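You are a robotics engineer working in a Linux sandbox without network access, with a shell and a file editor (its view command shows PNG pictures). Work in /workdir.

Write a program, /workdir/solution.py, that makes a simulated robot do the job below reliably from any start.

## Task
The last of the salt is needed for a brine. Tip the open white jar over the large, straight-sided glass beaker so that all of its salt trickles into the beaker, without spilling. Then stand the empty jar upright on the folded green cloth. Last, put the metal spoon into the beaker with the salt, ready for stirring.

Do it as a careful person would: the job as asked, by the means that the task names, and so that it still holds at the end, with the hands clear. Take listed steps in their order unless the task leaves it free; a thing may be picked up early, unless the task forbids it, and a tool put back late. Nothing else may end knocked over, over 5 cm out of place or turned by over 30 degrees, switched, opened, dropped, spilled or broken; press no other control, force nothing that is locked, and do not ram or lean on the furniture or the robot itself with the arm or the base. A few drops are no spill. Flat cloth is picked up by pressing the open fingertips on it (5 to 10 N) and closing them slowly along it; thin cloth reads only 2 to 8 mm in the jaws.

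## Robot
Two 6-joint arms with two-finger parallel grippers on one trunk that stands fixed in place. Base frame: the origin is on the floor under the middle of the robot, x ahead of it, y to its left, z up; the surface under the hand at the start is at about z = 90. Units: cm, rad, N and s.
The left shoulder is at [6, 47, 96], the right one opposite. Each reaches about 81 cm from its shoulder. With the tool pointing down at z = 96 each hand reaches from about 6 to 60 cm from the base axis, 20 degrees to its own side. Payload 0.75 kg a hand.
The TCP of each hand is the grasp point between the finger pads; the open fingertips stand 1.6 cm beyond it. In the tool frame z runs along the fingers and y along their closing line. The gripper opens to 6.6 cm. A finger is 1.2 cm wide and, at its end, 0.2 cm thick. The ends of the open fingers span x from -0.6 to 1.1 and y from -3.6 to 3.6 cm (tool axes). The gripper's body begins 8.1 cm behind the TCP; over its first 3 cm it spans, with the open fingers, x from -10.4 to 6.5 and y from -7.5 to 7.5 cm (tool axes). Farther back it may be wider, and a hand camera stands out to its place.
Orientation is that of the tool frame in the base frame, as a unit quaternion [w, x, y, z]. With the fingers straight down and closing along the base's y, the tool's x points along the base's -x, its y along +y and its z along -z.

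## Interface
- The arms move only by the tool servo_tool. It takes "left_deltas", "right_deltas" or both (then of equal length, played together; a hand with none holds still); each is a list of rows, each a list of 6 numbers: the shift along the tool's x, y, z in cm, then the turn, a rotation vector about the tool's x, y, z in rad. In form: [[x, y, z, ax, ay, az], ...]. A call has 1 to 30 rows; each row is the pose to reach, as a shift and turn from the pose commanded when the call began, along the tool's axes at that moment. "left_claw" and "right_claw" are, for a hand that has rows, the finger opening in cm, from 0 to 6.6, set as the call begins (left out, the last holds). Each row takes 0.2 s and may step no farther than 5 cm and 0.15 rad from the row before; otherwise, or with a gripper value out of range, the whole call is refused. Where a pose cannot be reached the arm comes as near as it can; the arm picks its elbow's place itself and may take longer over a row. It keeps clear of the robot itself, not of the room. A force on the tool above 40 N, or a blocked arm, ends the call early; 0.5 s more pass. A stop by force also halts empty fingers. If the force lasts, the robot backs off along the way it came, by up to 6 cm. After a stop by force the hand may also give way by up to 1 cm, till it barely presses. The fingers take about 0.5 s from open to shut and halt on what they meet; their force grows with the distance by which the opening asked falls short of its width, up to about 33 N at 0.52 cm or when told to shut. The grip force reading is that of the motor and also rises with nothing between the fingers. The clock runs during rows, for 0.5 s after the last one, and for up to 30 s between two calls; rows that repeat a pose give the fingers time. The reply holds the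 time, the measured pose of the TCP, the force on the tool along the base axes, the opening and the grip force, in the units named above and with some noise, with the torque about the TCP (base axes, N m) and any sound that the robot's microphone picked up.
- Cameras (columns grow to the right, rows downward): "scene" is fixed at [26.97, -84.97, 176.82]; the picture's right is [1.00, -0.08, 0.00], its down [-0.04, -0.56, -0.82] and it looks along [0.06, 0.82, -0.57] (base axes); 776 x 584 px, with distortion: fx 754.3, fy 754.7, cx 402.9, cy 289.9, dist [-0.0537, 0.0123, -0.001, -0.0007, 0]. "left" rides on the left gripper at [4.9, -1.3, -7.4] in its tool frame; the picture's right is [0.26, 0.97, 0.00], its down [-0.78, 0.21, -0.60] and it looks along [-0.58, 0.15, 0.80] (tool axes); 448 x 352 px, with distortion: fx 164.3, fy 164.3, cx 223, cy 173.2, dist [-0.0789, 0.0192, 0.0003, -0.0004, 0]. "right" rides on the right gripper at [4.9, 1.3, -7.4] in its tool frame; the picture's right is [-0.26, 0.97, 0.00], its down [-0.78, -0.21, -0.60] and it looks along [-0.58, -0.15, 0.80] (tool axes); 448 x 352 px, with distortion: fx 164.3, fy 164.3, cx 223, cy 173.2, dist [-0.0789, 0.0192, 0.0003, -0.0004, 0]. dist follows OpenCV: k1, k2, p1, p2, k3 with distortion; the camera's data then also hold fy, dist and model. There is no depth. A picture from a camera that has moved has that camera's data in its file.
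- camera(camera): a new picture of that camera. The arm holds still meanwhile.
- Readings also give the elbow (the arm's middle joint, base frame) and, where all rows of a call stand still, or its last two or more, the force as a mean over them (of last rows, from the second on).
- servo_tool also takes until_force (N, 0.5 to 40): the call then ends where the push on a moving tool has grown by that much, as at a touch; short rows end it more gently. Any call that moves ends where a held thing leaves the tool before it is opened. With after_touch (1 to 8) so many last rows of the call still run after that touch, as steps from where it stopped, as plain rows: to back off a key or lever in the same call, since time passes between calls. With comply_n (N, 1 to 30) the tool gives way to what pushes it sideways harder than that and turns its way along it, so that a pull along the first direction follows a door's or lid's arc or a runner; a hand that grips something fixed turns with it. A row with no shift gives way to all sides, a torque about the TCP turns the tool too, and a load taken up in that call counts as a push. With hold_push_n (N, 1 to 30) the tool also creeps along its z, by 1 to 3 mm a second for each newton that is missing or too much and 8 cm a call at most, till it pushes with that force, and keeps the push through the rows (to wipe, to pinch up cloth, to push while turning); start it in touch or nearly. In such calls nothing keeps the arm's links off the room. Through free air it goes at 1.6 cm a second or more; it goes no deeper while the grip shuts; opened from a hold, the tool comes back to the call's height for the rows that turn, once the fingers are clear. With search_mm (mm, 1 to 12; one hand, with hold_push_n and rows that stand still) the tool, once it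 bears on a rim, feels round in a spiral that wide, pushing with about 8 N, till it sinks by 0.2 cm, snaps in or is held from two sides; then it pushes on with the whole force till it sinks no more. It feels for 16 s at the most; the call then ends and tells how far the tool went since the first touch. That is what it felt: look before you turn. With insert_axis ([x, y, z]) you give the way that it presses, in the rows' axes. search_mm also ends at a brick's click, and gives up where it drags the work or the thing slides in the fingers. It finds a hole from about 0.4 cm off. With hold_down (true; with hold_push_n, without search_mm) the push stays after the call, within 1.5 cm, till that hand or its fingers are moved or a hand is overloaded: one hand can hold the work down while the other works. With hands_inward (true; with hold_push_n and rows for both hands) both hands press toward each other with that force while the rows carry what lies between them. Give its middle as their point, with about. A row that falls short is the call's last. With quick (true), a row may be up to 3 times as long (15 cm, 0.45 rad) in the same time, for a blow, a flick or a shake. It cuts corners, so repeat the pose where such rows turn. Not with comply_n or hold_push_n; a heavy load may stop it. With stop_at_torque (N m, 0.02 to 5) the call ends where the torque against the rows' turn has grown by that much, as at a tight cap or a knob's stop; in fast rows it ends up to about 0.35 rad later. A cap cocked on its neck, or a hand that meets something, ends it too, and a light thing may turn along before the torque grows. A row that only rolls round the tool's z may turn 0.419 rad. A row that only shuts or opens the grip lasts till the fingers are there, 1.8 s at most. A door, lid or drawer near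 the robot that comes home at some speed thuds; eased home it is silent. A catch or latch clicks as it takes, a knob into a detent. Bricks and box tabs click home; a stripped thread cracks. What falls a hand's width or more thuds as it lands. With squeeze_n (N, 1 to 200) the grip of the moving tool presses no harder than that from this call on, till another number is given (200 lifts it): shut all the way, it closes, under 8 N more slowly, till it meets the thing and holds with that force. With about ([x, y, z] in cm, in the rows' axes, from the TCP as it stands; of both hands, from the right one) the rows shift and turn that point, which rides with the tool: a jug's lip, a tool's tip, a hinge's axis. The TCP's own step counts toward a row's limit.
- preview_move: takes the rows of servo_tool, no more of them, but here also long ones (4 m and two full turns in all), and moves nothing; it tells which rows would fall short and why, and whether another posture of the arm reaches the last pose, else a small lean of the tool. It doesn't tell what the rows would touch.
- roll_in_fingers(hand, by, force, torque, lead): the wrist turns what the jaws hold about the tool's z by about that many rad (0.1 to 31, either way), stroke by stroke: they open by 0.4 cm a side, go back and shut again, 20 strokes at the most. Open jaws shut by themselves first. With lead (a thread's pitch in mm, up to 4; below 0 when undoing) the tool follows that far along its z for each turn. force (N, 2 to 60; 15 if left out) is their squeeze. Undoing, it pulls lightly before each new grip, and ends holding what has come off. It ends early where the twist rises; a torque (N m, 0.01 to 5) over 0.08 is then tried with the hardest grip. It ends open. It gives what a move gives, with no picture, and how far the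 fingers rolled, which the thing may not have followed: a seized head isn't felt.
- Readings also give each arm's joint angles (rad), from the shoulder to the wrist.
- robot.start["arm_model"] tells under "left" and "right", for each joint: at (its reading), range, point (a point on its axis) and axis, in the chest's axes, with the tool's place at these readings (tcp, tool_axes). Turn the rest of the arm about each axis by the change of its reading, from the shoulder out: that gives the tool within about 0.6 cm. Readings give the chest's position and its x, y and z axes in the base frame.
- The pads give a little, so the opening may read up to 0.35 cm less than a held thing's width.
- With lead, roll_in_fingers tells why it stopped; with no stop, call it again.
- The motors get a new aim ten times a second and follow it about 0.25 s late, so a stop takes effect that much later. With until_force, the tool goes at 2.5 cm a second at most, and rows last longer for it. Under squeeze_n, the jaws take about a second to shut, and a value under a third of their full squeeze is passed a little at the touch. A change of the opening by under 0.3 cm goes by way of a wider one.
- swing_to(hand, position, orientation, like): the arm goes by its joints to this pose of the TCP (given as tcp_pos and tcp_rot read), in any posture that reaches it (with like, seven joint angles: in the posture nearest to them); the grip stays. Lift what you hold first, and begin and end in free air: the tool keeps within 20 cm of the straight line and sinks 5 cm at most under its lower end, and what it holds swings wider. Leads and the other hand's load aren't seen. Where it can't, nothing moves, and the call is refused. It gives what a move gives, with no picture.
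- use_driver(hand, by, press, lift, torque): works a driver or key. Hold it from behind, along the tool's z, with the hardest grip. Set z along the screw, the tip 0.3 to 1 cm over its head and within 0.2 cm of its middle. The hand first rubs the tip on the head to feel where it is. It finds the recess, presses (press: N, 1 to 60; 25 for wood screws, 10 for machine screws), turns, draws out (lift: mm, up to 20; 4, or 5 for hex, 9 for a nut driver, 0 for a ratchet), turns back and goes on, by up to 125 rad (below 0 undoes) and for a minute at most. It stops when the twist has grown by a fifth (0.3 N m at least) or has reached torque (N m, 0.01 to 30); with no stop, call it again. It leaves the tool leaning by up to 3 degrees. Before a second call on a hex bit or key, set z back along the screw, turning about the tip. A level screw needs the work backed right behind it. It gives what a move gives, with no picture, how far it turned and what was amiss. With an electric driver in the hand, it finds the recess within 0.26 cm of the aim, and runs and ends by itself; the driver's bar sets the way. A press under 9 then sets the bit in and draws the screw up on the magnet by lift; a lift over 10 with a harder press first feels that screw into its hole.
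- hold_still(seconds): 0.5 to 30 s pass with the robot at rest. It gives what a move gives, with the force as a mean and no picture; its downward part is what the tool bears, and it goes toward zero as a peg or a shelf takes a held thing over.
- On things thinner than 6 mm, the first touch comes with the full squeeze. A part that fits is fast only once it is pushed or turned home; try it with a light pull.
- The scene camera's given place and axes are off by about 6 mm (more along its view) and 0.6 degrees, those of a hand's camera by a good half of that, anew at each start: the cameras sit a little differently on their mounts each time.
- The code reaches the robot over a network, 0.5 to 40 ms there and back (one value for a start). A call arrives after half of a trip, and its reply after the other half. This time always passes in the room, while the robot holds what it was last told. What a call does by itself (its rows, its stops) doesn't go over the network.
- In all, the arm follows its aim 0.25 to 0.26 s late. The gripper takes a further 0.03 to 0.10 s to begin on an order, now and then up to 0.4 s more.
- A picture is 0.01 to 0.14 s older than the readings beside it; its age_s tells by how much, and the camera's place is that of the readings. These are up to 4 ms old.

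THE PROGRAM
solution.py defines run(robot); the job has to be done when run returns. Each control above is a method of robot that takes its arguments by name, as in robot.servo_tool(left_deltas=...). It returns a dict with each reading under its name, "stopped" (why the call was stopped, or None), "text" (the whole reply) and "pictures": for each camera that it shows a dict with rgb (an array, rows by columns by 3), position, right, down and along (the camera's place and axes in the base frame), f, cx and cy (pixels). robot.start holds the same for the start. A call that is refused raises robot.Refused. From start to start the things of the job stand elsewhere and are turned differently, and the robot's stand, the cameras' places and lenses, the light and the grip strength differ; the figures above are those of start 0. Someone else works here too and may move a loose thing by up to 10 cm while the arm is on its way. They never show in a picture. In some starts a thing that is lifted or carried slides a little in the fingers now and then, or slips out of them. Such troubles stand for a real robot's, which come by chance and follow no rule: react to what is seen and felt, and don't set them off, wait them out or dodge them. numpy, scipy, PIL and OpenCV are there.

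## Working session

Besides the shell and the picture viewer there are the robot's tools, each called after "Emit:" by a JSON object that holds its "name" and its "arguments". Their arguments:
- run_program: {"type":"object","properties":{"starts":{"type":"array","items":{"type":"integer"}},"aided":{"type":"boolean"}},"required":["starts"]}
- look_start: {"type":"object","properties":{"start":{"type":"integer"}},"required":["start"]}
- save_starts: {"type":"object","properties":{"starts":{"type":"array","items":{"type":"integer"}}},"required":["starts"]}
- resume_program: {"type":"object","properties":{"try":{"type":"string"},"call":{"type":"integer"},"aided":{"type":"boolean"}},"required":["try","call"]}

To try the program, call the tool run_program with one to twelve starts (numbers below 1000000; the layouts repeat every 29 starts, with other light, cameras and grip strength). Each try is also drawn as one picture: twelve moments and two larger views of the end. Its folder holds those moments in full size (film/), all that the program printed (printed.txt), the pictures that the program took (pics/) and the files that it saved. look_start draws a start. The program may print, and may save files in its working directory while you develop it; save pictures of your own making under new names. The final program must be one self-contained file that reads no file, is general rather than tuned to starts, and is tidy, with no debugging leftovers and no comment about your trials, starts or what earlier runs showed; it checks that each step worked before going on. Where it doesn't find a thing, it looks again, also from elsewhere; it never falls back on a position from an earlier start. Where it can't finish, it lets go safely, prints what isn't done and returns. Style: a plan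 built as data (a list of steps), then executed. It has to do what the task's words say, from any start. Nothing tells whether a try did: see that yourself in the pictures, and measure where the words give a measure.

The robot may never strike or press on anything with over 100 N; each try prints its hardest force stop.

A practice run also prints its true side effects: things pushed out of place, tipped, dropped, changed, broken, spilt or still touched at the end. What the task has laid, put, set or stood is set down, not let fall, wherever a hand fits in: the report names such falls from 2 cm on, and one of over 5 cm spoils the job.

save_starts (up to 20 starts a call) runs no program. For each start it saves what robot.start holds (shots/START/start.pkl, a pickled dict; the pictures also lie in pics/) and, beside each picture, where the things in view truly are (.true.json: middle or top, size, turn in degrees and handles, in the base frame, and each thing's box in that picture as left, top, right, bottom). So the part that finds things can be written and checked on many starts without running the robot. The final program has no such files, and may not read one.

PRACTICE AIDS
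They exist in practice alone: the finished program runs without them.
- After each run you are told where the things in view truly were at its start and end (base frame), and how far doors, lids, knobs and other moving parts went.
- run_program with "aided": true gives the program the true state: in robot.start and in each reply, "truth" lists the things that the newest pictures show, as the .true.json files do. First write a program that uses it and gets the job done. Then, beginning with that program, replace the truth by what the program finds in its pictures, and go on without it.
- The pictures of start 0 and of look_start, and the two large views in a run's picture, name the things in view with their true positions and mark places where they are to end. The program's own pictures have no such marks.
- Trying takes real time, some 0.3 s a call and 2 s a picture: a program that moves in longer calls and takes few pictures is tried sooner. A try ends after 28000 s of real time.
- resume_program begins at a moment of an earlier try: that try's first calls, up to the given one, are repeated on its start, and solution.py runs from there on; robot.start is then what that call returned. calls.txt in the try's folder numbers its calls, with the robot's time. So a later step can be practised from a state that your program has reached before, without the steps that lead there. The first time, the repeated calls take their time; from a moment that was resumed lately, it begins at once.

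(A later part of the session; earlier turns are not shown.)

View /workdir/pics/sheet0.png

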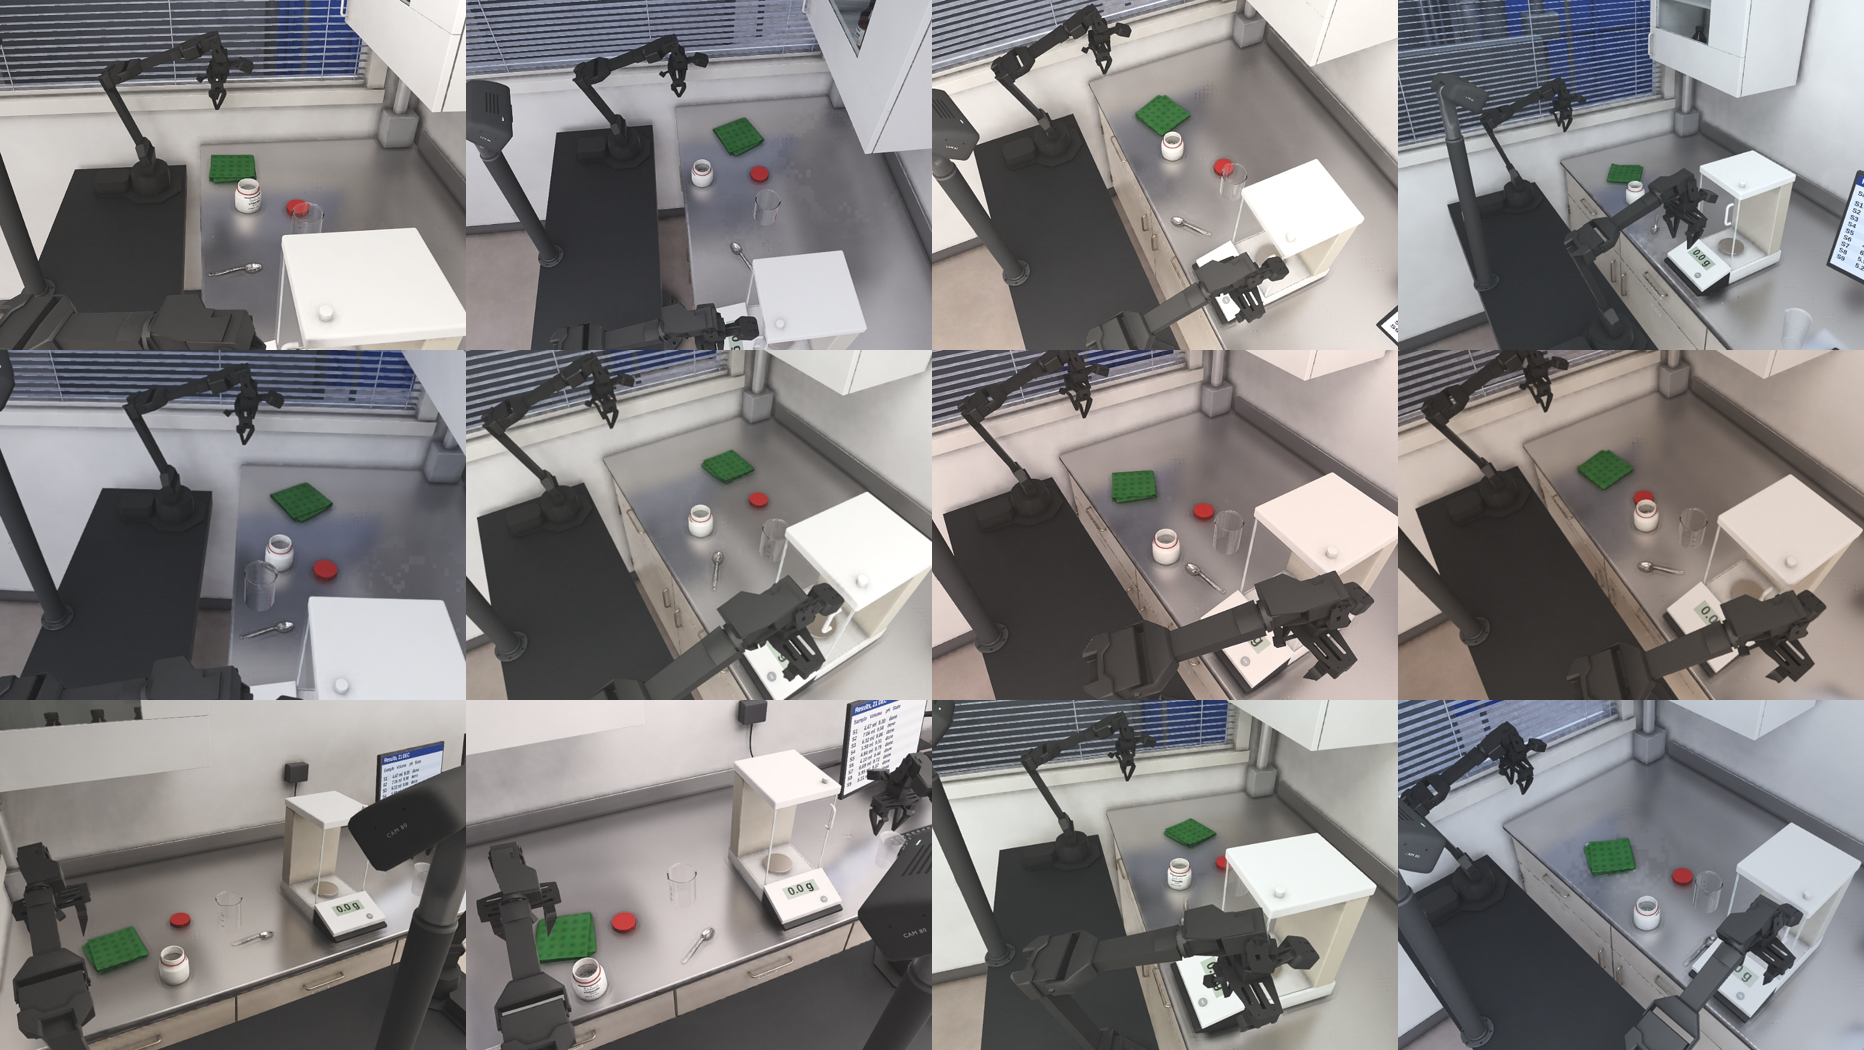

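```bash
cd /workdir; cat > crop.py <<'E'
import json,sys
from PIL import Image
def sheet(name,cam,starts,out,S=300,cols=6):
    ims=[]
    for s in starts:
        t=json.load(open(f'shots/{s}/pics/000_{cam}.true.json'))['things']
        for x in t:
            if x['name']==name and 'box' in x:
                l,tp,r,b=x['box']; c=((l+r)/2,(tp+b)/2); h=max(r-l,b-tp)*0.65
                ims.append(Image.open(f'shots/{s}/pics/000_{cam}.png').crop((int(c[0]-h),int(c[1]-h),int(c[0]+h),int(c[1]+h))).resize((S,S),Image.BICUBIC))
    W=Image.new('RGB',(cols*S,((len(ims)+cols-1)//cols)*S))
    for i,im in enumerate(ims): W.paste(im,((i%cols)*S,(i//cols)*S))
    W.save(out)
sheet('salt jar','scene',[0,4,8,9,14,16,19,20,21,26,37,38],'pics/jar.png')
sheet('large beaker','scene',[0,4,8,9,14,16,19,20,21,26,37,38],'pics/beaker.png')
sheet('sample spoon','scene',[0,4,8,9,14,16,19,20,21,26,37,38],'pics/spoon.png')
E
python3 crop.py
```

```text
(no output)
```

View /workdir/pics/jar.png

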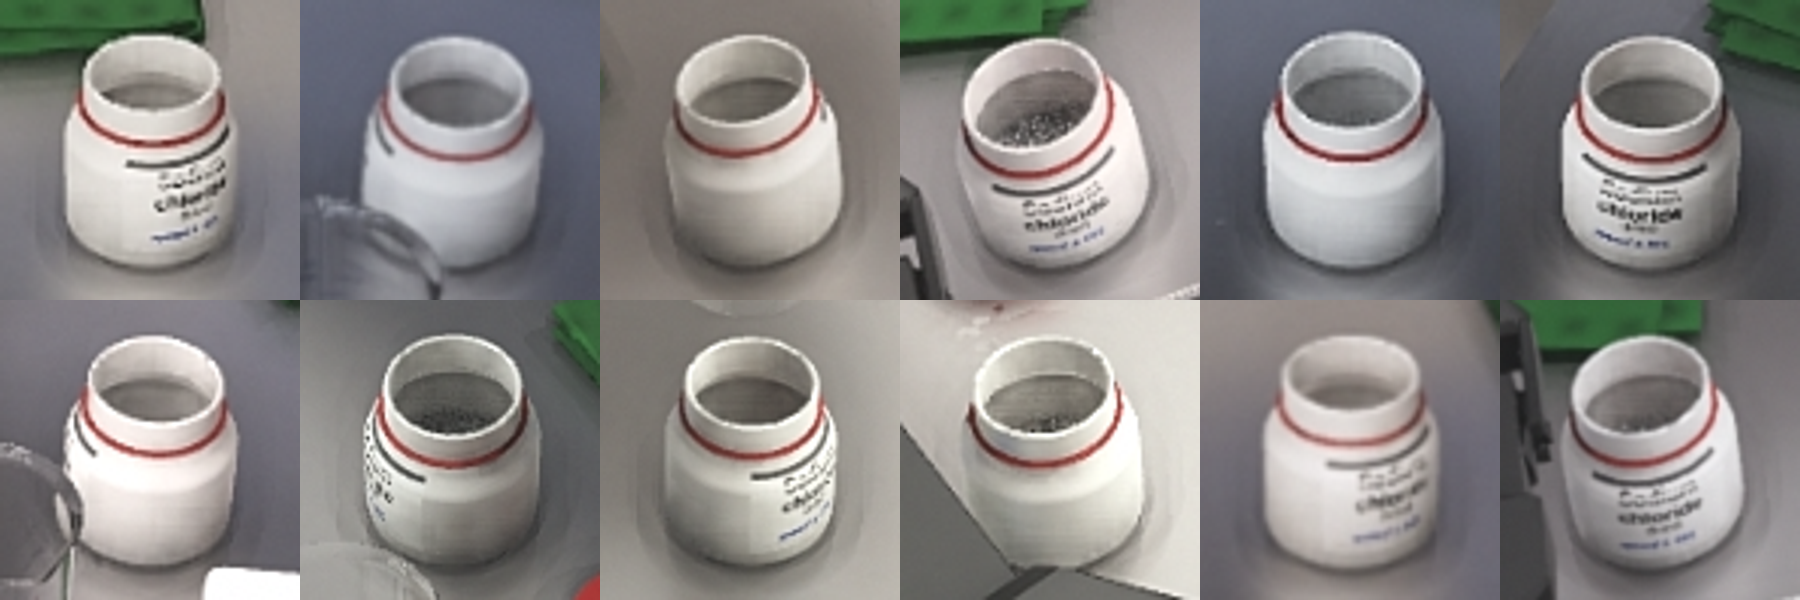

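View /workdir/pics/beaker.png

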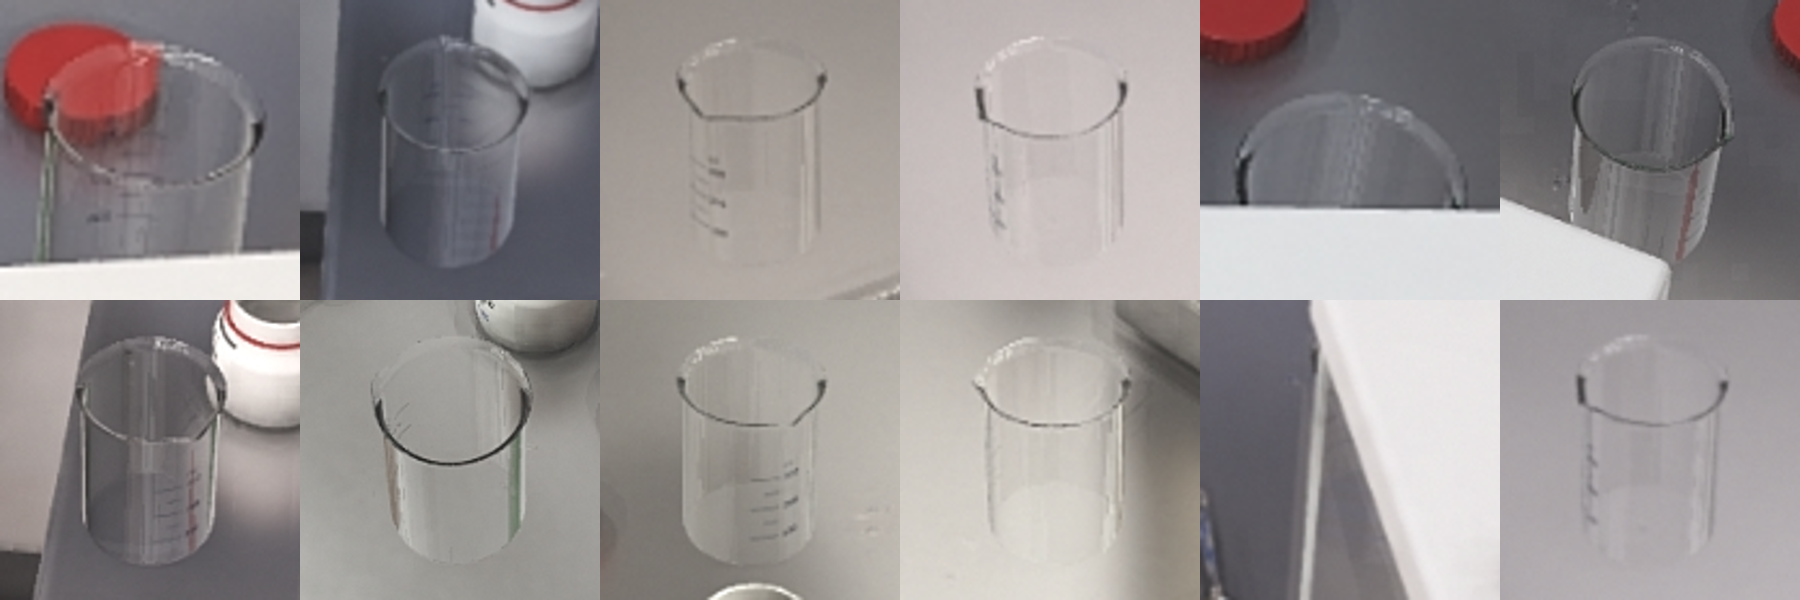

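View /workdir/pics/spoon.png

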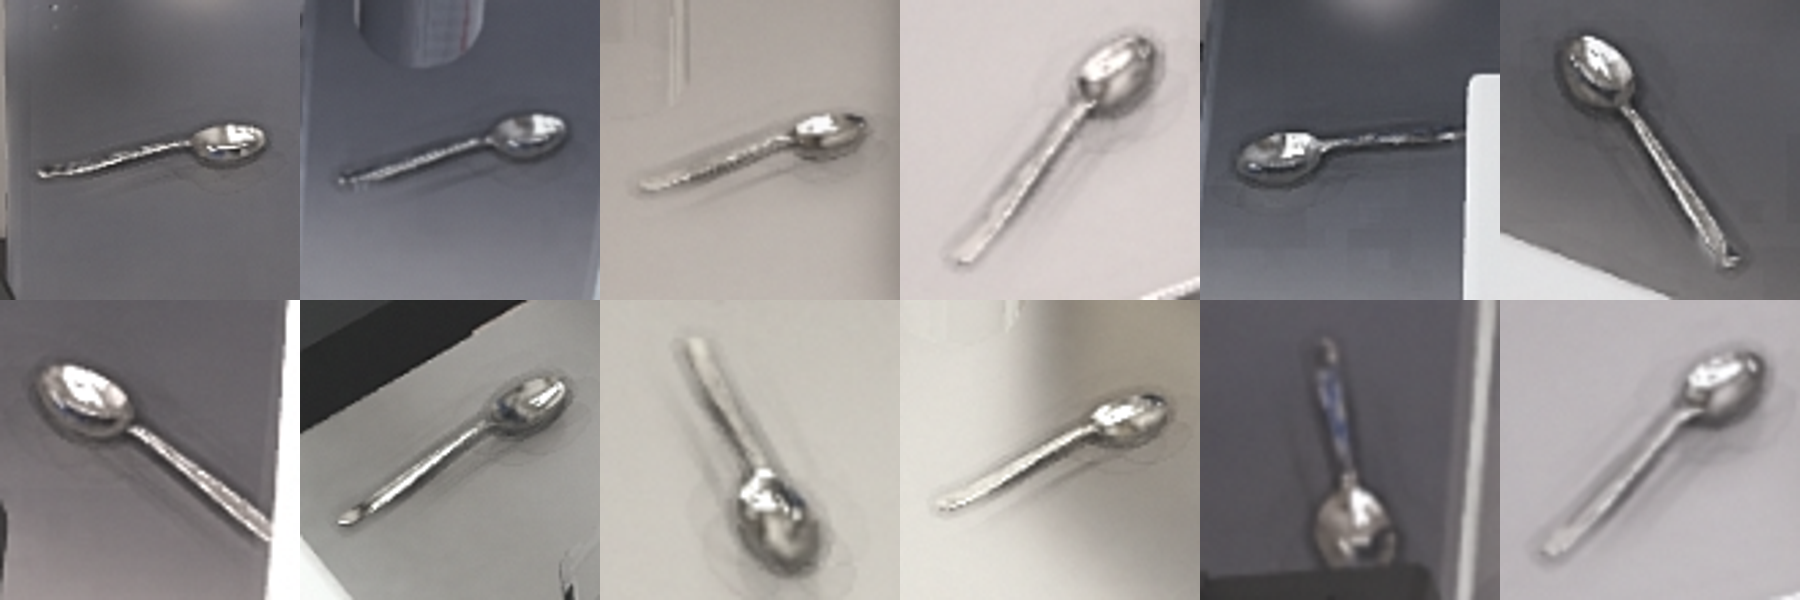

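```bash
cd /workdir; mkdir -p dev; cat > dev/base.py <<'E'
import numpy as np, cv2, pickle, time
from scipy.spatial.transform import Rotation as Rot
UP=np.array([0,0,1.])
def unit(v): v=np.asarray(v,float); return v/np.linalg.norm(v)
def rv(v): return Rot.from_rotvec(v).as_matrix()
def q2R(q): return Rot.from_quat([q[1],q[2],q[3],q[0]]).as_matrix()
def R2q(R):
    x,y,z,w=Rot.from_matrix(R).as_quat(); return [w,x,y,z]
def toolR(yaw,pitch,roll=0):
    z=np.array([np.cos(yaw)*np.cos(pitch),np.sin(yaw)*np.cos(pitch),-np.sin(pitch)])
    y=np.array([-np.sin(yaw),np.cos(yaw),0]); x=np.cross(y,z)
    return np.stack([x,y,z],1)@rv([0,0,roll])
SH={'left':np.array([6,47,96.]),'right':np.array([6,-47,96.])}
class Arm:
    def __init__(s,robot,side,log):
        s.r=robot; s.side=side; s.log=log; s.last=robot.start
        s.p=np.array(robot.start[side+'_tcp_pos']); s.R=q2R(robot.start[side+'_tcp_rot'])
    def meas(s): return np.array(s.last[s.side+'_tcp_pos']),q2R(s.last[s.side+'_tcp_rot'])
    def path(s,poses,claw=None,**kw):
        for i in range(0,len(poses),30):
            ch=poses[i:i+30]
            rows=[list(map(float,np.r_[s.R.T@(p-s.p),Rot.from_matrix(s.R.T@R).as_rotvec()])) for p,R in ch]
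            a={s.side+'_deltas':rows}
            if claw is not None: a[s.side+'_claw']=claw
            s.last=s.r.servo_tool(**a,**kw)
            s.p,s.R=ch[-1]
            mp,mR=s.meas()
            L=s.last;d=s.side
            print('t',L['time_s'],'cmd',s.p.round(2),'err',(mp-s.p).round(2),np.degrees(Rot.from_matrix(mR@s.R.T).as_rotvec()).round(1),'F',L[d+'_ft_force'],'w',L[d+'_width'],L[d+'_finger_force'],'q',L[d+'_joint angles'],L['stopped'])
            if L['stopped']: print(L['text']); break
    def go(s,p,R=None,step=2.5,turn=0.12,**kw):
        R=s.R if R is None else R; p=np.array(p,float)
        w=Rot.from_matrix(s.R.T@R).as_rotvec()
        n=int(max(1,np.ceil(np.linalg.norm(p-s.p)/step),np.ceil(np.linalg.norm(w)/turn)))
        s.path([(s.p+(p-s.p)*k/n,s.R@rv(w*k/n)) for k in range(1,n+1)],**kw)
    def look(s,cam=None,tag=''):
        r=s.r.camera(camera=cam or s.side); r['tag']=tag; s.log.append(r); return r
def truth(r,n): return [t for t in r['truth'] if t['name']==n][0]
E
cat > dev/e1.py <<'E'
def run(robot):
    log=[robot.start]; A=Arm(robot,'left',log)
    try:
        J=np.array(truth(robot.start,'salt jar')['centre']); B=np.array(truth(robot.start,'large beaker')['centre'])
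        d=J-SH['left']; yaw=np.arctan2(d[1],d[0]); R=toolR(yaw,np.radians(25))
        G=np.array([J[0],J[1],97.4])
        A.go(G-R[:,2]*8+UP*12,toolR(yaw,np.radians(60))); print(A.last['text']); print(A.last.keys(), list(A.last['pictures']))
        r=A.look(); print(r['text']); A.look('scene')
        A.go(G-R[:,2]*9+UP*6,R); A.look()
        A.go(G-R[:,2]*9,R); A.look()
        A.go(G-R[:,2]*6,R); A.look();A.look('scene')
        r=robot.preview_move(left_deltas=[[0,0,10,0,0,0],[0,0,80,0,0,0]]); print(r)
        r=robot.preview_move(left_deltas=[[0,0,0,0,0,0]]); print(r)
    finally:
        pickle.dump(log,open('log.pkl','wb'))
E
cat dev/base.py dev/e1.py > solution.py
```

```text
(no output)
```

Emit:
{"name": "run_program", "arguments": {"starts": [0], "aided": true}}

```text
start 0: the program ran to its end; ended at 6 s after 12 calls; force stops 0; side effects: none; picture: runs/003_start0/film.png
truly, at the start (base frame, cm): salt jar middle [38.0, 25.0, 94.1], turned 26.0 degrees; large beaker middle [52.4, 7.1, 95.6], turned 95.0 degrees; folded cleaning cloth middle [34.5, 45.9, 91.0], turned -2.0 degrees; sample spoon middle [32.1, -2.5, 90.7], turned 4.0 degrees; analytical balance door middle [38.2, -40.2, 111.8], turned to 0.0 degrees (shut 0.0, open 100.0); analytical balance tare key middle [29.0, -45.0, 95.6], slid to -0.0 (shut 0.0, open 0.2); analytical balance middle [43.8, -40.0, 109.2], turned 0.0 degrees; plastic beaker middle [39.0, -78.0, 95.6], turned 100.0 degrees; lid middle [53.0, 21.9, 90.7], turned 0.0 degrees
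truly, at the end (base frame, cm): salt jar middle [38.0, 25.0, 94.1], turned 26.0 degrees; large beaker middle [52.4, 7.1, 95.6], turned 95.0 degrees; folded cleaning cloth middle [34.5, 45.9, 91.0], turned -2.0 degrees; sample spoon middle [32.1, -2.5, 90.7], turned 4.0 degrees; analytical balance door middle [38.2, -40.2, 111.8], turned to 0.0 degrees (shut 0.0, open 100.0); analytical balance tare key middle [29.0, -45.0, 95.6], slid to -0.0 (shut 0.0, open 0.2); lid middle [53.0, 21.9, 90.7], turned 0.0 degrees; analytical balance middle [43.8, -40.0, 109.2], turned 0.0 degrees; analytical balance weighing pan middle [47.0, -40.0, 97.0], slid to -0.0 (shut 0.0, open 0.1); plastic beaker middle [39.0, -78.0, 95.6], turned 100.0 degrees
truly, parts that move: analytical balance door turns from 0 (shut) to 100 (open) degrees: 0 at the start, 0 to 0 on the way, 0 at the end; analytical balance tare key slides from 0 (shut) to 2 (open) mm: -0 at the start, -0 to -0 on the way, -0 at the end; analytical balance weighing pan slides from 0 (shut) to 1 (open) mm: -0 at the start, -0 to -0 on the way, -0 at the end
 -1.0], 'pivot': [38.1, -30.4, 0.0], 'now': 0.0, 'shut_open': [0.0, 100.0]}, {'name': 'analytical balance tare key', 'centre': [29.0, -45.0, 95.6], 'handles': [[28.9, -45.0, 95.8]], 'moves': 'slides', 'axis': [0.3, 0.0, -0.96], 'now': -0.0, 'shut_open': [0.0, 0.2]}, {'name': 'lid', 'centre': [53.0, 21.9, 90.7], 'size': [6.8, 6.8, 1.5], 'yaw': 0.0, 'tilt': 0, 'foot_top_z': [90.0, 91.5]}, {'name': 'analytical balance', 'centre': [43.8, -40.0, 109.2], 'size': [36.5, 20.4, 38.5], 'yaw': 0.0, 'tilt': 0, 'foot_top_z': [90.0, 128.5]}, {'name': 'analytical balance weighing pan', 'centre': [47.0, -40.0, 97.0], 'moves': 'slides', 'axis': [0.0, 0.0, -1.0], 'now': -0.0, 'shut_open':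 [0.0, 0.1]}, {'name': 'plastic beaker', 'centre': [39.0, -78.0, 95.6], 'size': [7.9, 7.9, 11.1], 'yaw': 100.0, 'tilt': 0, 'foot_top_z': [90.0, 101.1]}], 'pictures': {}}
{'stopped': None, 'text': 'every row is in reach', 'every row is in reach': '', 'truth': [{'name': 'salt jar', 'centre': [38.0, 25.0, 94.1], 'size': [8.0, 8.0, 8.3], 'yaw': 26.0, 'tilt': 0, 'foot_top_z': [90.0, 98.3]}, {'name': 'large beaker', 'centre': [52.4, 7.1, 95.6], 'size': [8.7, 8.7, 11.1], 'yaw': 95.0, 'tilt': 0, 'foot_top_z': [90.0, 101.1]}, {'name': 'folded cleaning cloth', 'centre': [34.5, 45.9, 91.0], 'size': [16.1, 16.8, 2.0], 'yaw': -2.0, 'tilt': 0, 'foot_top_z': [89.9, 92.1]}, {'name': 'sample spoon', 'centre': [32.1, -2.5, 90.7], 'size': [14.0, 2.9, 1.4], 'yaw': 4.0, 'tilt': 0, 'foot_top_z': [90.0, 91.4], 'handles': [[30.2, -2.6, 90.7]]}, {'name': 'analytical balance door', 'centre': [38.2, -40.2, 111.8], 'handles': [[36.1, -47.5, 118.5]], 'moves': 'turns', 'axis': [0.0, 0.0, -1.0], 'pivot': [38.1, -30.4, 0.0], 'now': 0.0, 'shut_open': [0.0, 100.0]}, {'name': 'analytical balance tare key', 'centre': [29.0, -45.0, 95.6], 'handles': [[28.9, -45.0, 95.8]], 'moves': 'slides', 'axis': [0.3, 0.0, -0.96], 'now': -0.0, 'shut_open': [0.0, 0.2]}, {'name': 'lid', 'centre': [53.0, 21.9, 90.7], 'size': [6.8, 6.8, 1.5], 'yaw': 0.0, 'tilt': 0, 'foot_top_z': [90.0, 91.5]}, {'name': 'analytical balance', 'centre': [43.8, -40.0, 109.2], 'size': [36.5, 20.4, 38.5], 'yaw': 0.0, 'tilt': 0, 'foot_top_z': [90.0, 128.5]}, {'name': 'analytical balance weighing pan', 'centre': [47.0, -40.0, 97.0], 'moves': 'slides', 'axis': [0.0, 0.0, -1.0], 'now': -0.0, 'shut_open': [0.0, 0.1]}, {'name': 'plastic beaker', 'centre': [39.0, -78.0, 95.6], 'size': [7.9, 7.9, 11.1], 'yaw': 100.0, 'tilt': 0, 'foot_top_z': [90.0, 101.1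]}], 'pictures': {}}
```

```bash
cd /workdir; ls -R runs/003_start0; cut -c1-600 runs/003_start0/printed.txt; cat runs/003_start0/calls.txt | cut -c1-200
```

```text
runs/003_start0:
calls.txt
film
film.png
log.pkl
pics
printed.txt
solution.py

runs/003_start0/film:
00_0s.png
01_0s.png
02_2s.png
03_2s.png
04_2s.png
05_2s.png
06_6s.png
07_6s.png
08_6s.png
09_6s.png
10_6s.png
11_6s.png

runs/003_start0/pics:
000_left.json
000_left.png
000_right.json
000_right.png
000_scene.json
000_scene.png
002_left.json
002_left.png
003_scene.json
003_scene.png
005_left.json
005_left.png
007_left.json
007_left.png
009_left.json
009_left.png
010_scene.json
010_scene.png
t 2.1 cmd [ 32.03  29.11 112.78] err [ 0.19 -0.02 -0.29] [0.6 0.6 0.5] F [8.4, -4.0, 8.9] w 6.57 0.0 q [0.604, -0.45, 0.0, 1.874, -0.009, 1.208, 0.01] None
time_s: 2.1
left_tcp_pos: [32.22, 29.09, 112.49]
left_tcp_rot: [0.241, 0.283, 0.925, -0.072]
left_ft_force: [8.4, -4.0, 8.9]
left_ft_torque: [0.1, 0.28, 0.07]
left_width: 6.57
left_finger_force: 0.0
left_joint angles: [0.604, -0.45, 0.0, 1.874, -0.009, 1.208, 0.01]
left_elbow: [-0.48, 51.21, 125.7]
right_tcp_pos: [28.62, -55.2, 115.8]
right_tcp_rot: [-0.003, 0.001, 1.0, 0.002]
right_ft_force: [-0.6, 2.1, -1.5]
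right_ft_torque: [-0.19, -0.25, -0.05]
right_width: 6.58
right_finger_force: 0.1
right_joint angles: [-0.349, -0.335, 0.0, 1.585, 0.002, 1.901, -0.347]
right_elbow: [2.0, -45.27, 126.35]
left joints allow a turn about the tool's z of: [2.967, -2.967]
chest position: [0.01, 0.0, 96.0]
chest axes: [[1.0, 0.0, 0.0], [0.0, 1.0, 0.0], [0.0, 0.0, 1.0]]
dict_keys(['stopped', 'text', 'time_s', 'left_tcp_pos', 'left_tcp_rot', 'left_ft_force', 'left_ft_torque', 'left_width', 'left_finger_force', 'left_joint angles', 'left_elbow', 'right_tcp_pos', 'right_tcp_rot', 'right_ft_force', 'right_ft_torque', 'right_width', 'right_finger_force', 'right_joint angles', 'right_elbow', "left joints allow a turn about the tool's z of", 'chest position', 'chest axes', 'truth', 'pictures']) []
taken
t 3.9 cmd [ 31.28  29.62 107.2 ] err [ 0.1  -0.03 -0.18] [0.8 0.8 0.4] F [9.8, -5.9, 3.9] w 6.57 0.0 q [0.611, -0.768, 0.0, 2.538, -0.059, 0.257, 0.058] None
t 5.1 cmd [ 31.28  29.62 101.2 ] err [0.09 0.05 0.42] [ 0.3 -0.5 -0.1] F [-1.5, 0.0, 8.6] w 6.57 0.1 q [0.599, -0.689, 0.0, 2.707, -0.117, -0.016, 0.106] None
t 6.1 cmd [33.52 28.08 99.94] err [-0.22  0.36 -0.39] [0.7 0.3 0.2] F [-8.8, 7.1, -0.2] w 6.57 0.0 q [0.602, -0.525, 0.0, 2.688, 0.044, -0.145, -0.051] None
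{'stopped': None, 'text': 'left hand would fall short: row 2 (row 2: joint 2 at its end (1 is at the shoulder); short by 33.3 cm and 0.0 rad; no clear posture reaches the last pose from here)', 'left hand would fall short': 'row 2 (row 2: joint 2 at its end (1 is at the shoulder); short by 33.3 cm and 0.0 rad; no clear posture reaches the last pose from here)', 'truth': [{'name': 'salt jar', 'centre': [38.0, 25.0, 94.1], 'size': [8.0, 8.0, 8.3], 'yaw': 26.0, 'tilt': 0, 'foot_top_z': [90.0, 98.3]}, {'name': 'large beaker', 'centre': [52.4, 7.1, 95.6], 'size': [8.7, 8.7, 11.1], 'yaw': 95.0, 'til
{'stopped': None, 'text': 'every row is in reach', 'every row is in reach': '', 'truth': [{'name': 'salt jar', 'centre': [38.0, 25.0, 94.1], 'size': [8.0, 8.0, 8.3], 'yaw': 26.0, 'tilt': 0, 'foot_top_z': [90.0, 98.3]}, {'name': 'large beaker', 'centre': [52.4, 7.1, 95.6], 'size': [8.7, 8.7, 11.1], 'yaw': 95.0, 'tilt': 0, 'foot_top_z': [90.0, 101.1]}, {'name': 'folded cleaning cloth', 'centre': [34.5, 45.9, 91.0], 'size': [16.1, 16.8, 2.0], 'yaw': -2.0, 'tilt': 0, 'foot_top_z': [89.9, 92.1]}, {'name': 'sample spoon', 'centre': [32.1, -2.5, 90.7], 'size': [14.0, 2.9, 1.4], 'yaw': 4.0, 'tilt': 0,
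1 2.1 s servo_tool
2 2.2 s camera
3 2.2 s camera
4 3.9 s servo_tool
5 3.9 s camera
6 5.1 s servo_tool
7 5.1 s camera
8 6.1 s servo_tool
9 6.1 s camera
10 6.2 s camera
11 6.2 s preview_move
12 6.2 s preview_move
```

View /workdir/runs/003_start0/film.png

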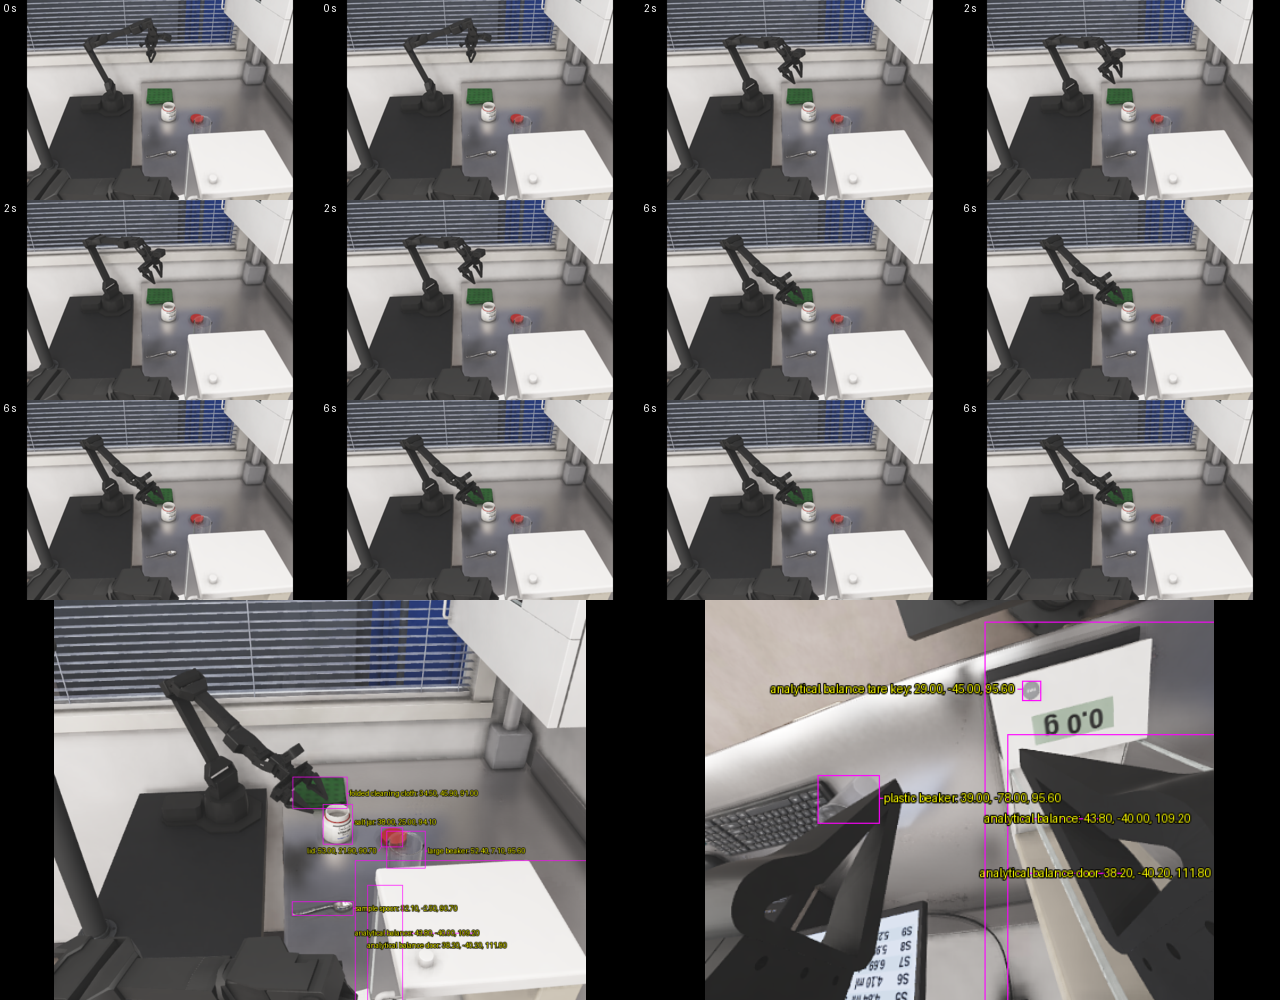

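```bash
cd /workdir; cat > dev/viz.py <<'E'
import numpy as np, cv2, pickle, sys, json
def proj(p,X):
    R=np.stack([p['right'],p['down'],p['along']]); c=(np.asarray(X,float)-p['position'])@R.T
    z=np.maximum(c[...,2],1e-3); x=c[...,0]/z; y=c[...,1]/z; k1,k2,p1,p2,k3=p['dist']; r2=np.minimum(x*x+y*y,9)
    g=1+k1*r2+k2*r2*r2
    xd=x*g+2*p1*x*y+p2*(r2+2*x*x); yd=y*g+p1*(r2+2*y*y)+2*p2*x*y
    return np.stack([p['f']*xd+p['cx'],p['fy']*yd+p['cy']],-1)
def circ(c,r,z,n=60):
    a=np.linspace(0,2*np.pi,n); return np.stack([c[0]+r*np.cos(a),c[1]+r*np.sin(a),np.full(n,z)],1)
def draw(p,things,S=2):
    im=cv2.resize(p['rgb'],None,fx=S,fy=S,interpolation=cv2.INTER_CUBIC)
    def dots(X,col):
        for u in proj(p,X):
            if np.abs(u).max()<3000: cv2.circle(im,(int((u[0]+.5)*S),int((u[1]+.5)*S)),1,col,-1)
    for t in things or []:
        c=t['centre']
        if t['name']=='salt jar' and t['tilt']<5:
            dots(circ(c,3.1,c[2]+4.15),(0,255,0)); dots(circ(c,3.9,c[2]-4.15),(0,255,0))
        if t['name']=='large beaker': dots(circ(c,4.2,101.1),(0,255,255)); dots(circ(c,4,90),(0,255,255))
        if t['name']=='lid': dots(circ(c,3.4,91.5),(0,0,255))
        if t['name']=='sample spoon':
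            a=np.radians(t['yaw']); dots(np.array(c)+np.linspace(-7,7,15)[:,None]*[np.cos(a),np.sin(a),0],(255,0,255))
        if t['name']=='folded cleaning cloth':
            a=np.radians(t['yaw']); u=np.array([np.cos(a),np.sin(a),0]); v=np.array([-u[1],u[0],0])
            dots([np.array(c)+i*8.05*u+j*8.4*v+[0,0,1] for i in np.linspace(-1,1,11) for j in np.linspace(-1,1,11) if max(abs(i),abs(j))>.99],(255,255,0))
    return im
def tile(ims,cols,out):
    h=max(i.shape[0] for i in ims); w=max(i.shape[1] for i in ims)
    W=np.zeros((h*((len(ims)+cols-1)//cols),w*cols,3),np.uint8)
    for k,i in enumerate(ims):
        if i.ndim==2: i=np.dstack([i]*3)
        W[k//cols*h:k//cols*h+i.shape[0],k%cols*w:k%cols*w+i.shape[1]]=i
    cv2.imwrite(out,W[...,::-1])
if __name__=='__main__':
    log=pickle.load(open(sys.argv[1]+'/log.pkl','rb')); cam=sys.argv[2]; S=float(sys.argv[3]); cols=int(sys.argv[4])
    ims=[draw(r['pictures'][cam],r.get('truth'),S) for r in log if cam in r['pictures']]
    if len(sys.argv)>5: ims=eval('ims['+sys.argv[5]+']')
    tile(ims,cols,'pics/v.png')
E
python3 dev/viz.py runs/003_start0 left 2 2 1:
```

```text
(no output)
```

View /workdir/pics/v.png

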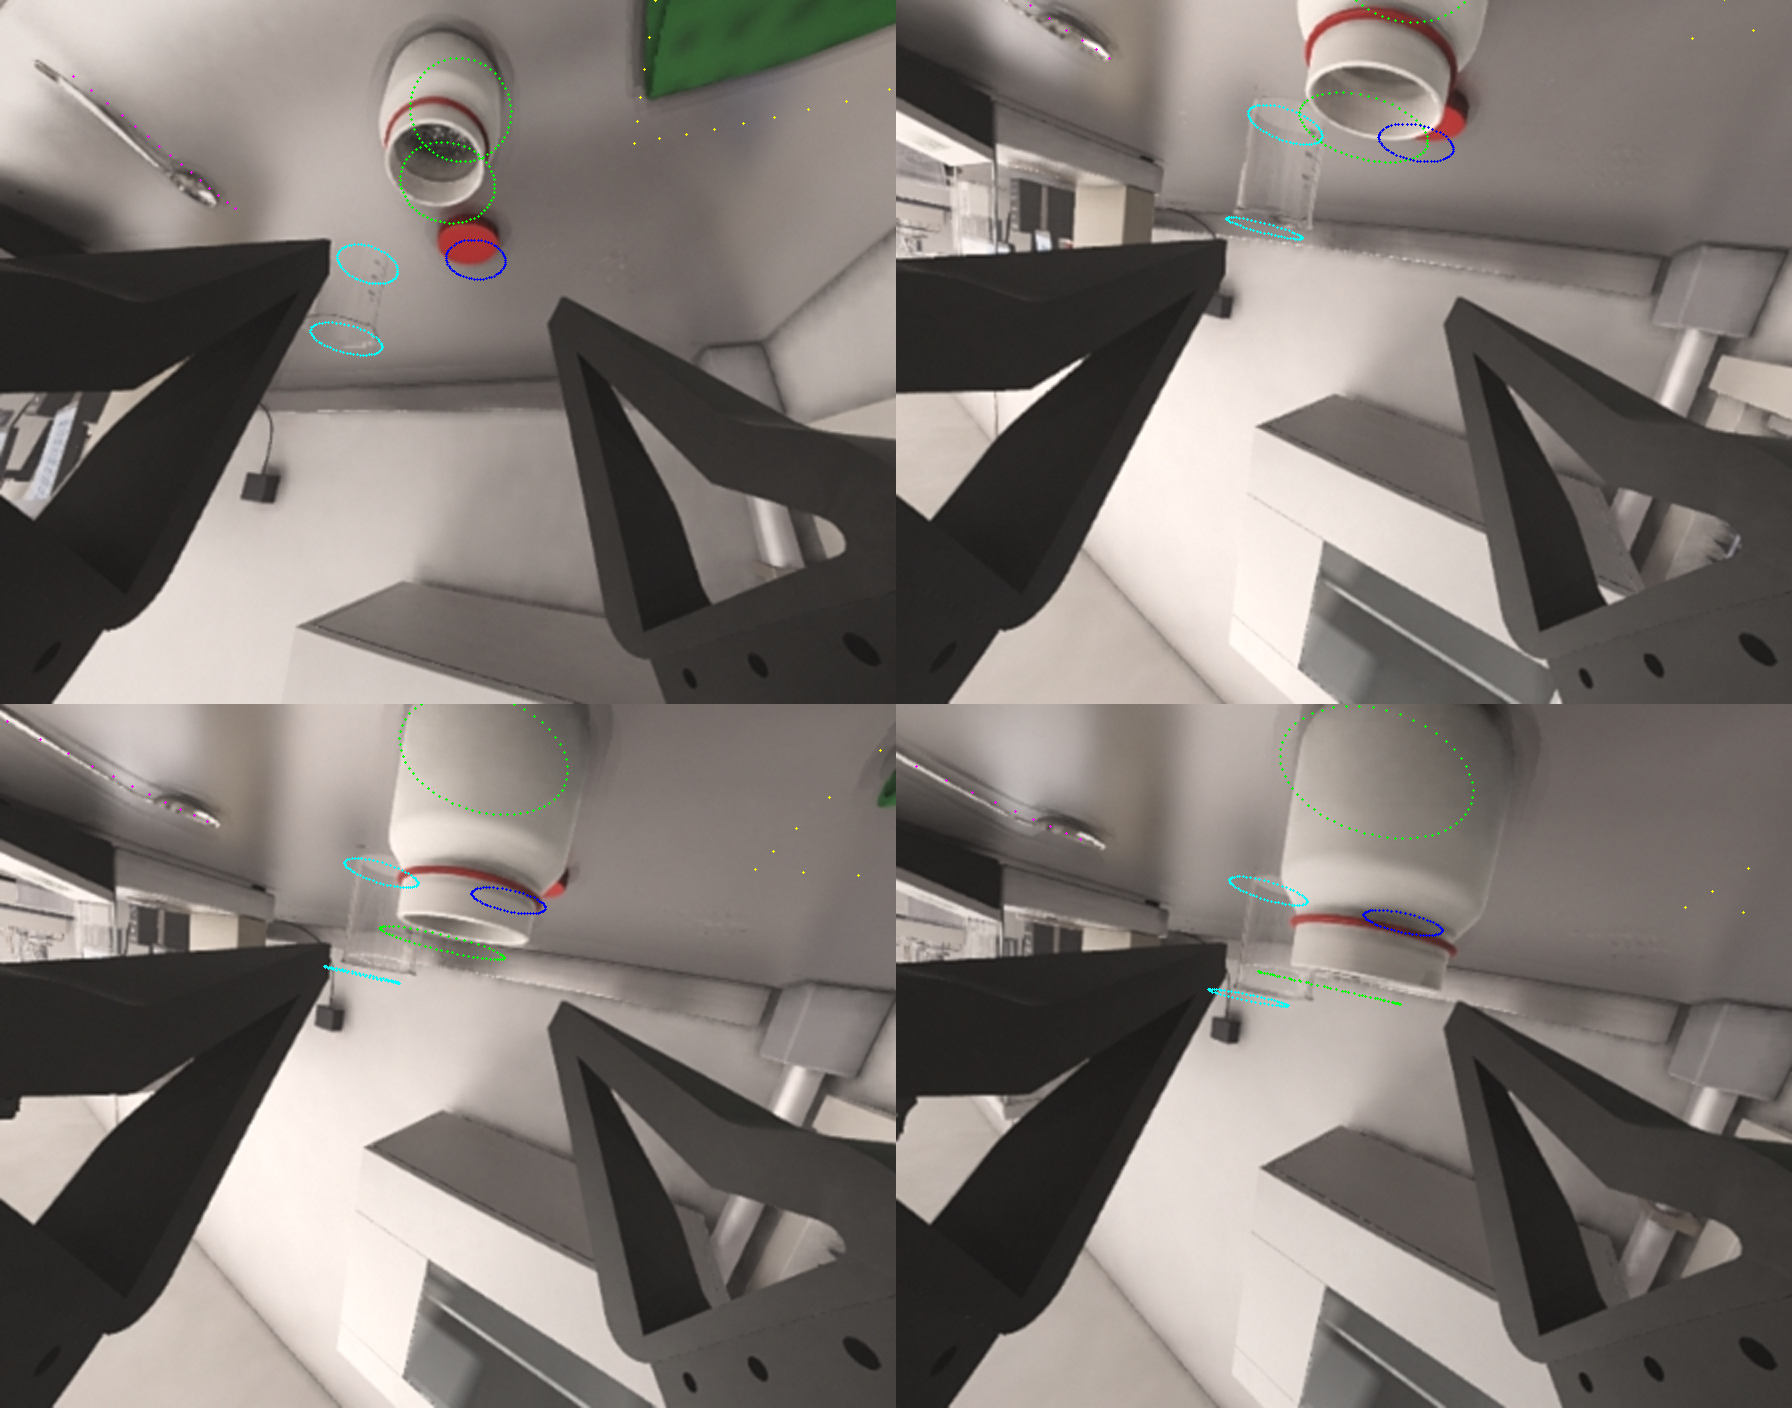

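```bash
cd /workdir; cat > dev/t.py <<'E'
import sys; sys.path.insert(0,'dev')
from viz import *
ims=[]
for s in [1,2,4,8,9,14,16,21,24,26,29,30,33,37,38,17]:
    d=pickle.load(open(f'shots/{s}/start.pkl','rb')); t=json.load(open(f'shots/{s}/pics/000_left.true.json'))['things']
    ims.append(draw(d['pictures']['left'],t,1))
tile(ims,4,'pics/v.png')
for s in range(6):
    d=pickle.load(open(f'shots/{s}/start.pkl','rb'))
    for c in ['left','scene']: print({k:v for k,v in d['pictures'][c].items() if k in('f','fy','cx','cy','dist')})
    print(d['arm_model']['left']['point'])
E
python3 dev/t.py
```

```text
{'f': 164.3, 'cx': 223.0, 'cy': 173.2, 'fy': 164.3, 'dist': array([-0.0789,  0.0192,  0.0003, -0.0004,  0.    ])}
{'f': 754.3, 'cx': 402.9, 'cy': 289.9, 'fy': 754.7, 'dist': array([-0.0537,  0.0123, -0.001 , -0.0007,  0.    ])}
[[6.0, 47.0, -4.8], [6.0, 47.0, 0.0], [6.0, 47.0, 0.0], [1.71, 47.01, 30.28], [20.69, 46.96, 36.61], [30.17, 46.93, 39.77], [30.09, 46.96, 29.3]]
{'f': 164.3, 'cx': 223.0, 'cy': 173.2, 'fy': 164.3, 'dist': array([-0.0789,  0.0192,  0.0003, -0.0004,  0.    ])}
{'f': 754.3, 'cx': 402.9, 'cy': 289.9, 'fy': 754.7, 'dist': array([-0.0537,  0.0123, -0.001 , -0.0007,  0.    ])}
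[[6.0, 47.0, -4.8], [6.0, 47.0, 0.0], [6.0, 47.0, 0.0], [1.72, 47.01, 30.28], [20.69, 46.98, 36.62], [30.17, 46.97, 39.79], [30.1, 46.99, 29.31]]
{'f': 164.3, 'cx': 223.0, 'cy': 173.2, 'fy': 164.3, 'dist': array([-0.0789,  0.0192,  0.0003, -0.0004,  0.    ])}
{'f': 754.3, 'cx': 402.9, 'cy': 289.9, 'fy': 754.7, 'dist': array([-0.0537,  0.0123, -0.001 , -0.0007,  0.    ])}
[[6.0, 47.0, -4.8], [6.0, 47.0, 0.0], [6.0, 47.0, 0.0], [1.69, 46.99, 30.28], [20.65, 47.02, 36.64], [30.13, 47.04, 39.82], [30.07, 47.03, 29.35]]
{'f': 164.3, 'cx': 223.0, 'cy': 173.2, 'fy': 164.3, 'dist': array([-0.0789,  0.0192,  0.0003, -0.0004,  0.    ])}
{'f': 754.3, 'cx': 402.9, 'cy': 289.9, 'fy': 754.7, 'dist': array([-0.0537,  0.0123, -0.001 , -0.0007,  0.    ])}
[[6.0, 47.0, -4.81], [6.0, 47.0, 0.0], [6.0, 47.0, 0.0], [1.7, 47.01, 30.28], [20.66, 46.97, 36.65], [30.14, 46.95, 39.83], [30.07, 46.96, 29.36]]
{'f': 164.3, 'cx': 223.0, 'cy': 173.2, 'fy': 164.3, 'dist': array([-0.0789,  0.0192,  0.0003, -0.0004,  0.    ])}
{'f': 754.3, 'cx': 402.9, 'cy': 289.9, 'fy': 754.7, 'dist': array([-0.0537,  0.0123, -0.001 , -0.0007,  0.    ])}
[[6.0, 47.0, -4.81], [6.0, 47.0, 0.0], [6.0, 47.0, 0.0], [1.73, 47.01, 30.29], [20.7, 46.98, 36.6], [30.19, 46.97, 39.75], [30.11, 46.99, 29.28]]
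{'f': 164.3, 'cx': 223.0, 'cy': 173.2, 'fy': 164.3, 'dist': array([-0.0789,  0.0192,  0.0003, -0.0004,  0.    ])}
{'f': 599.0, 'cx': 402.9, 'cy': 289.9, 'fy': 599.4, 'dist': array([-0.0537,  0.0123, -0.001 , -0.0007,  0.    ])}
[[6.0, 47.0, -4.81], [6.0, 47.0, 0.0], [6.0, 47.0, 0.0], [1.73, 47.01, 30.29], [20.71, 46.97, 36.59], [30.2, 46.96, 39.75], [30.1, 46.97, 29.27]]
```

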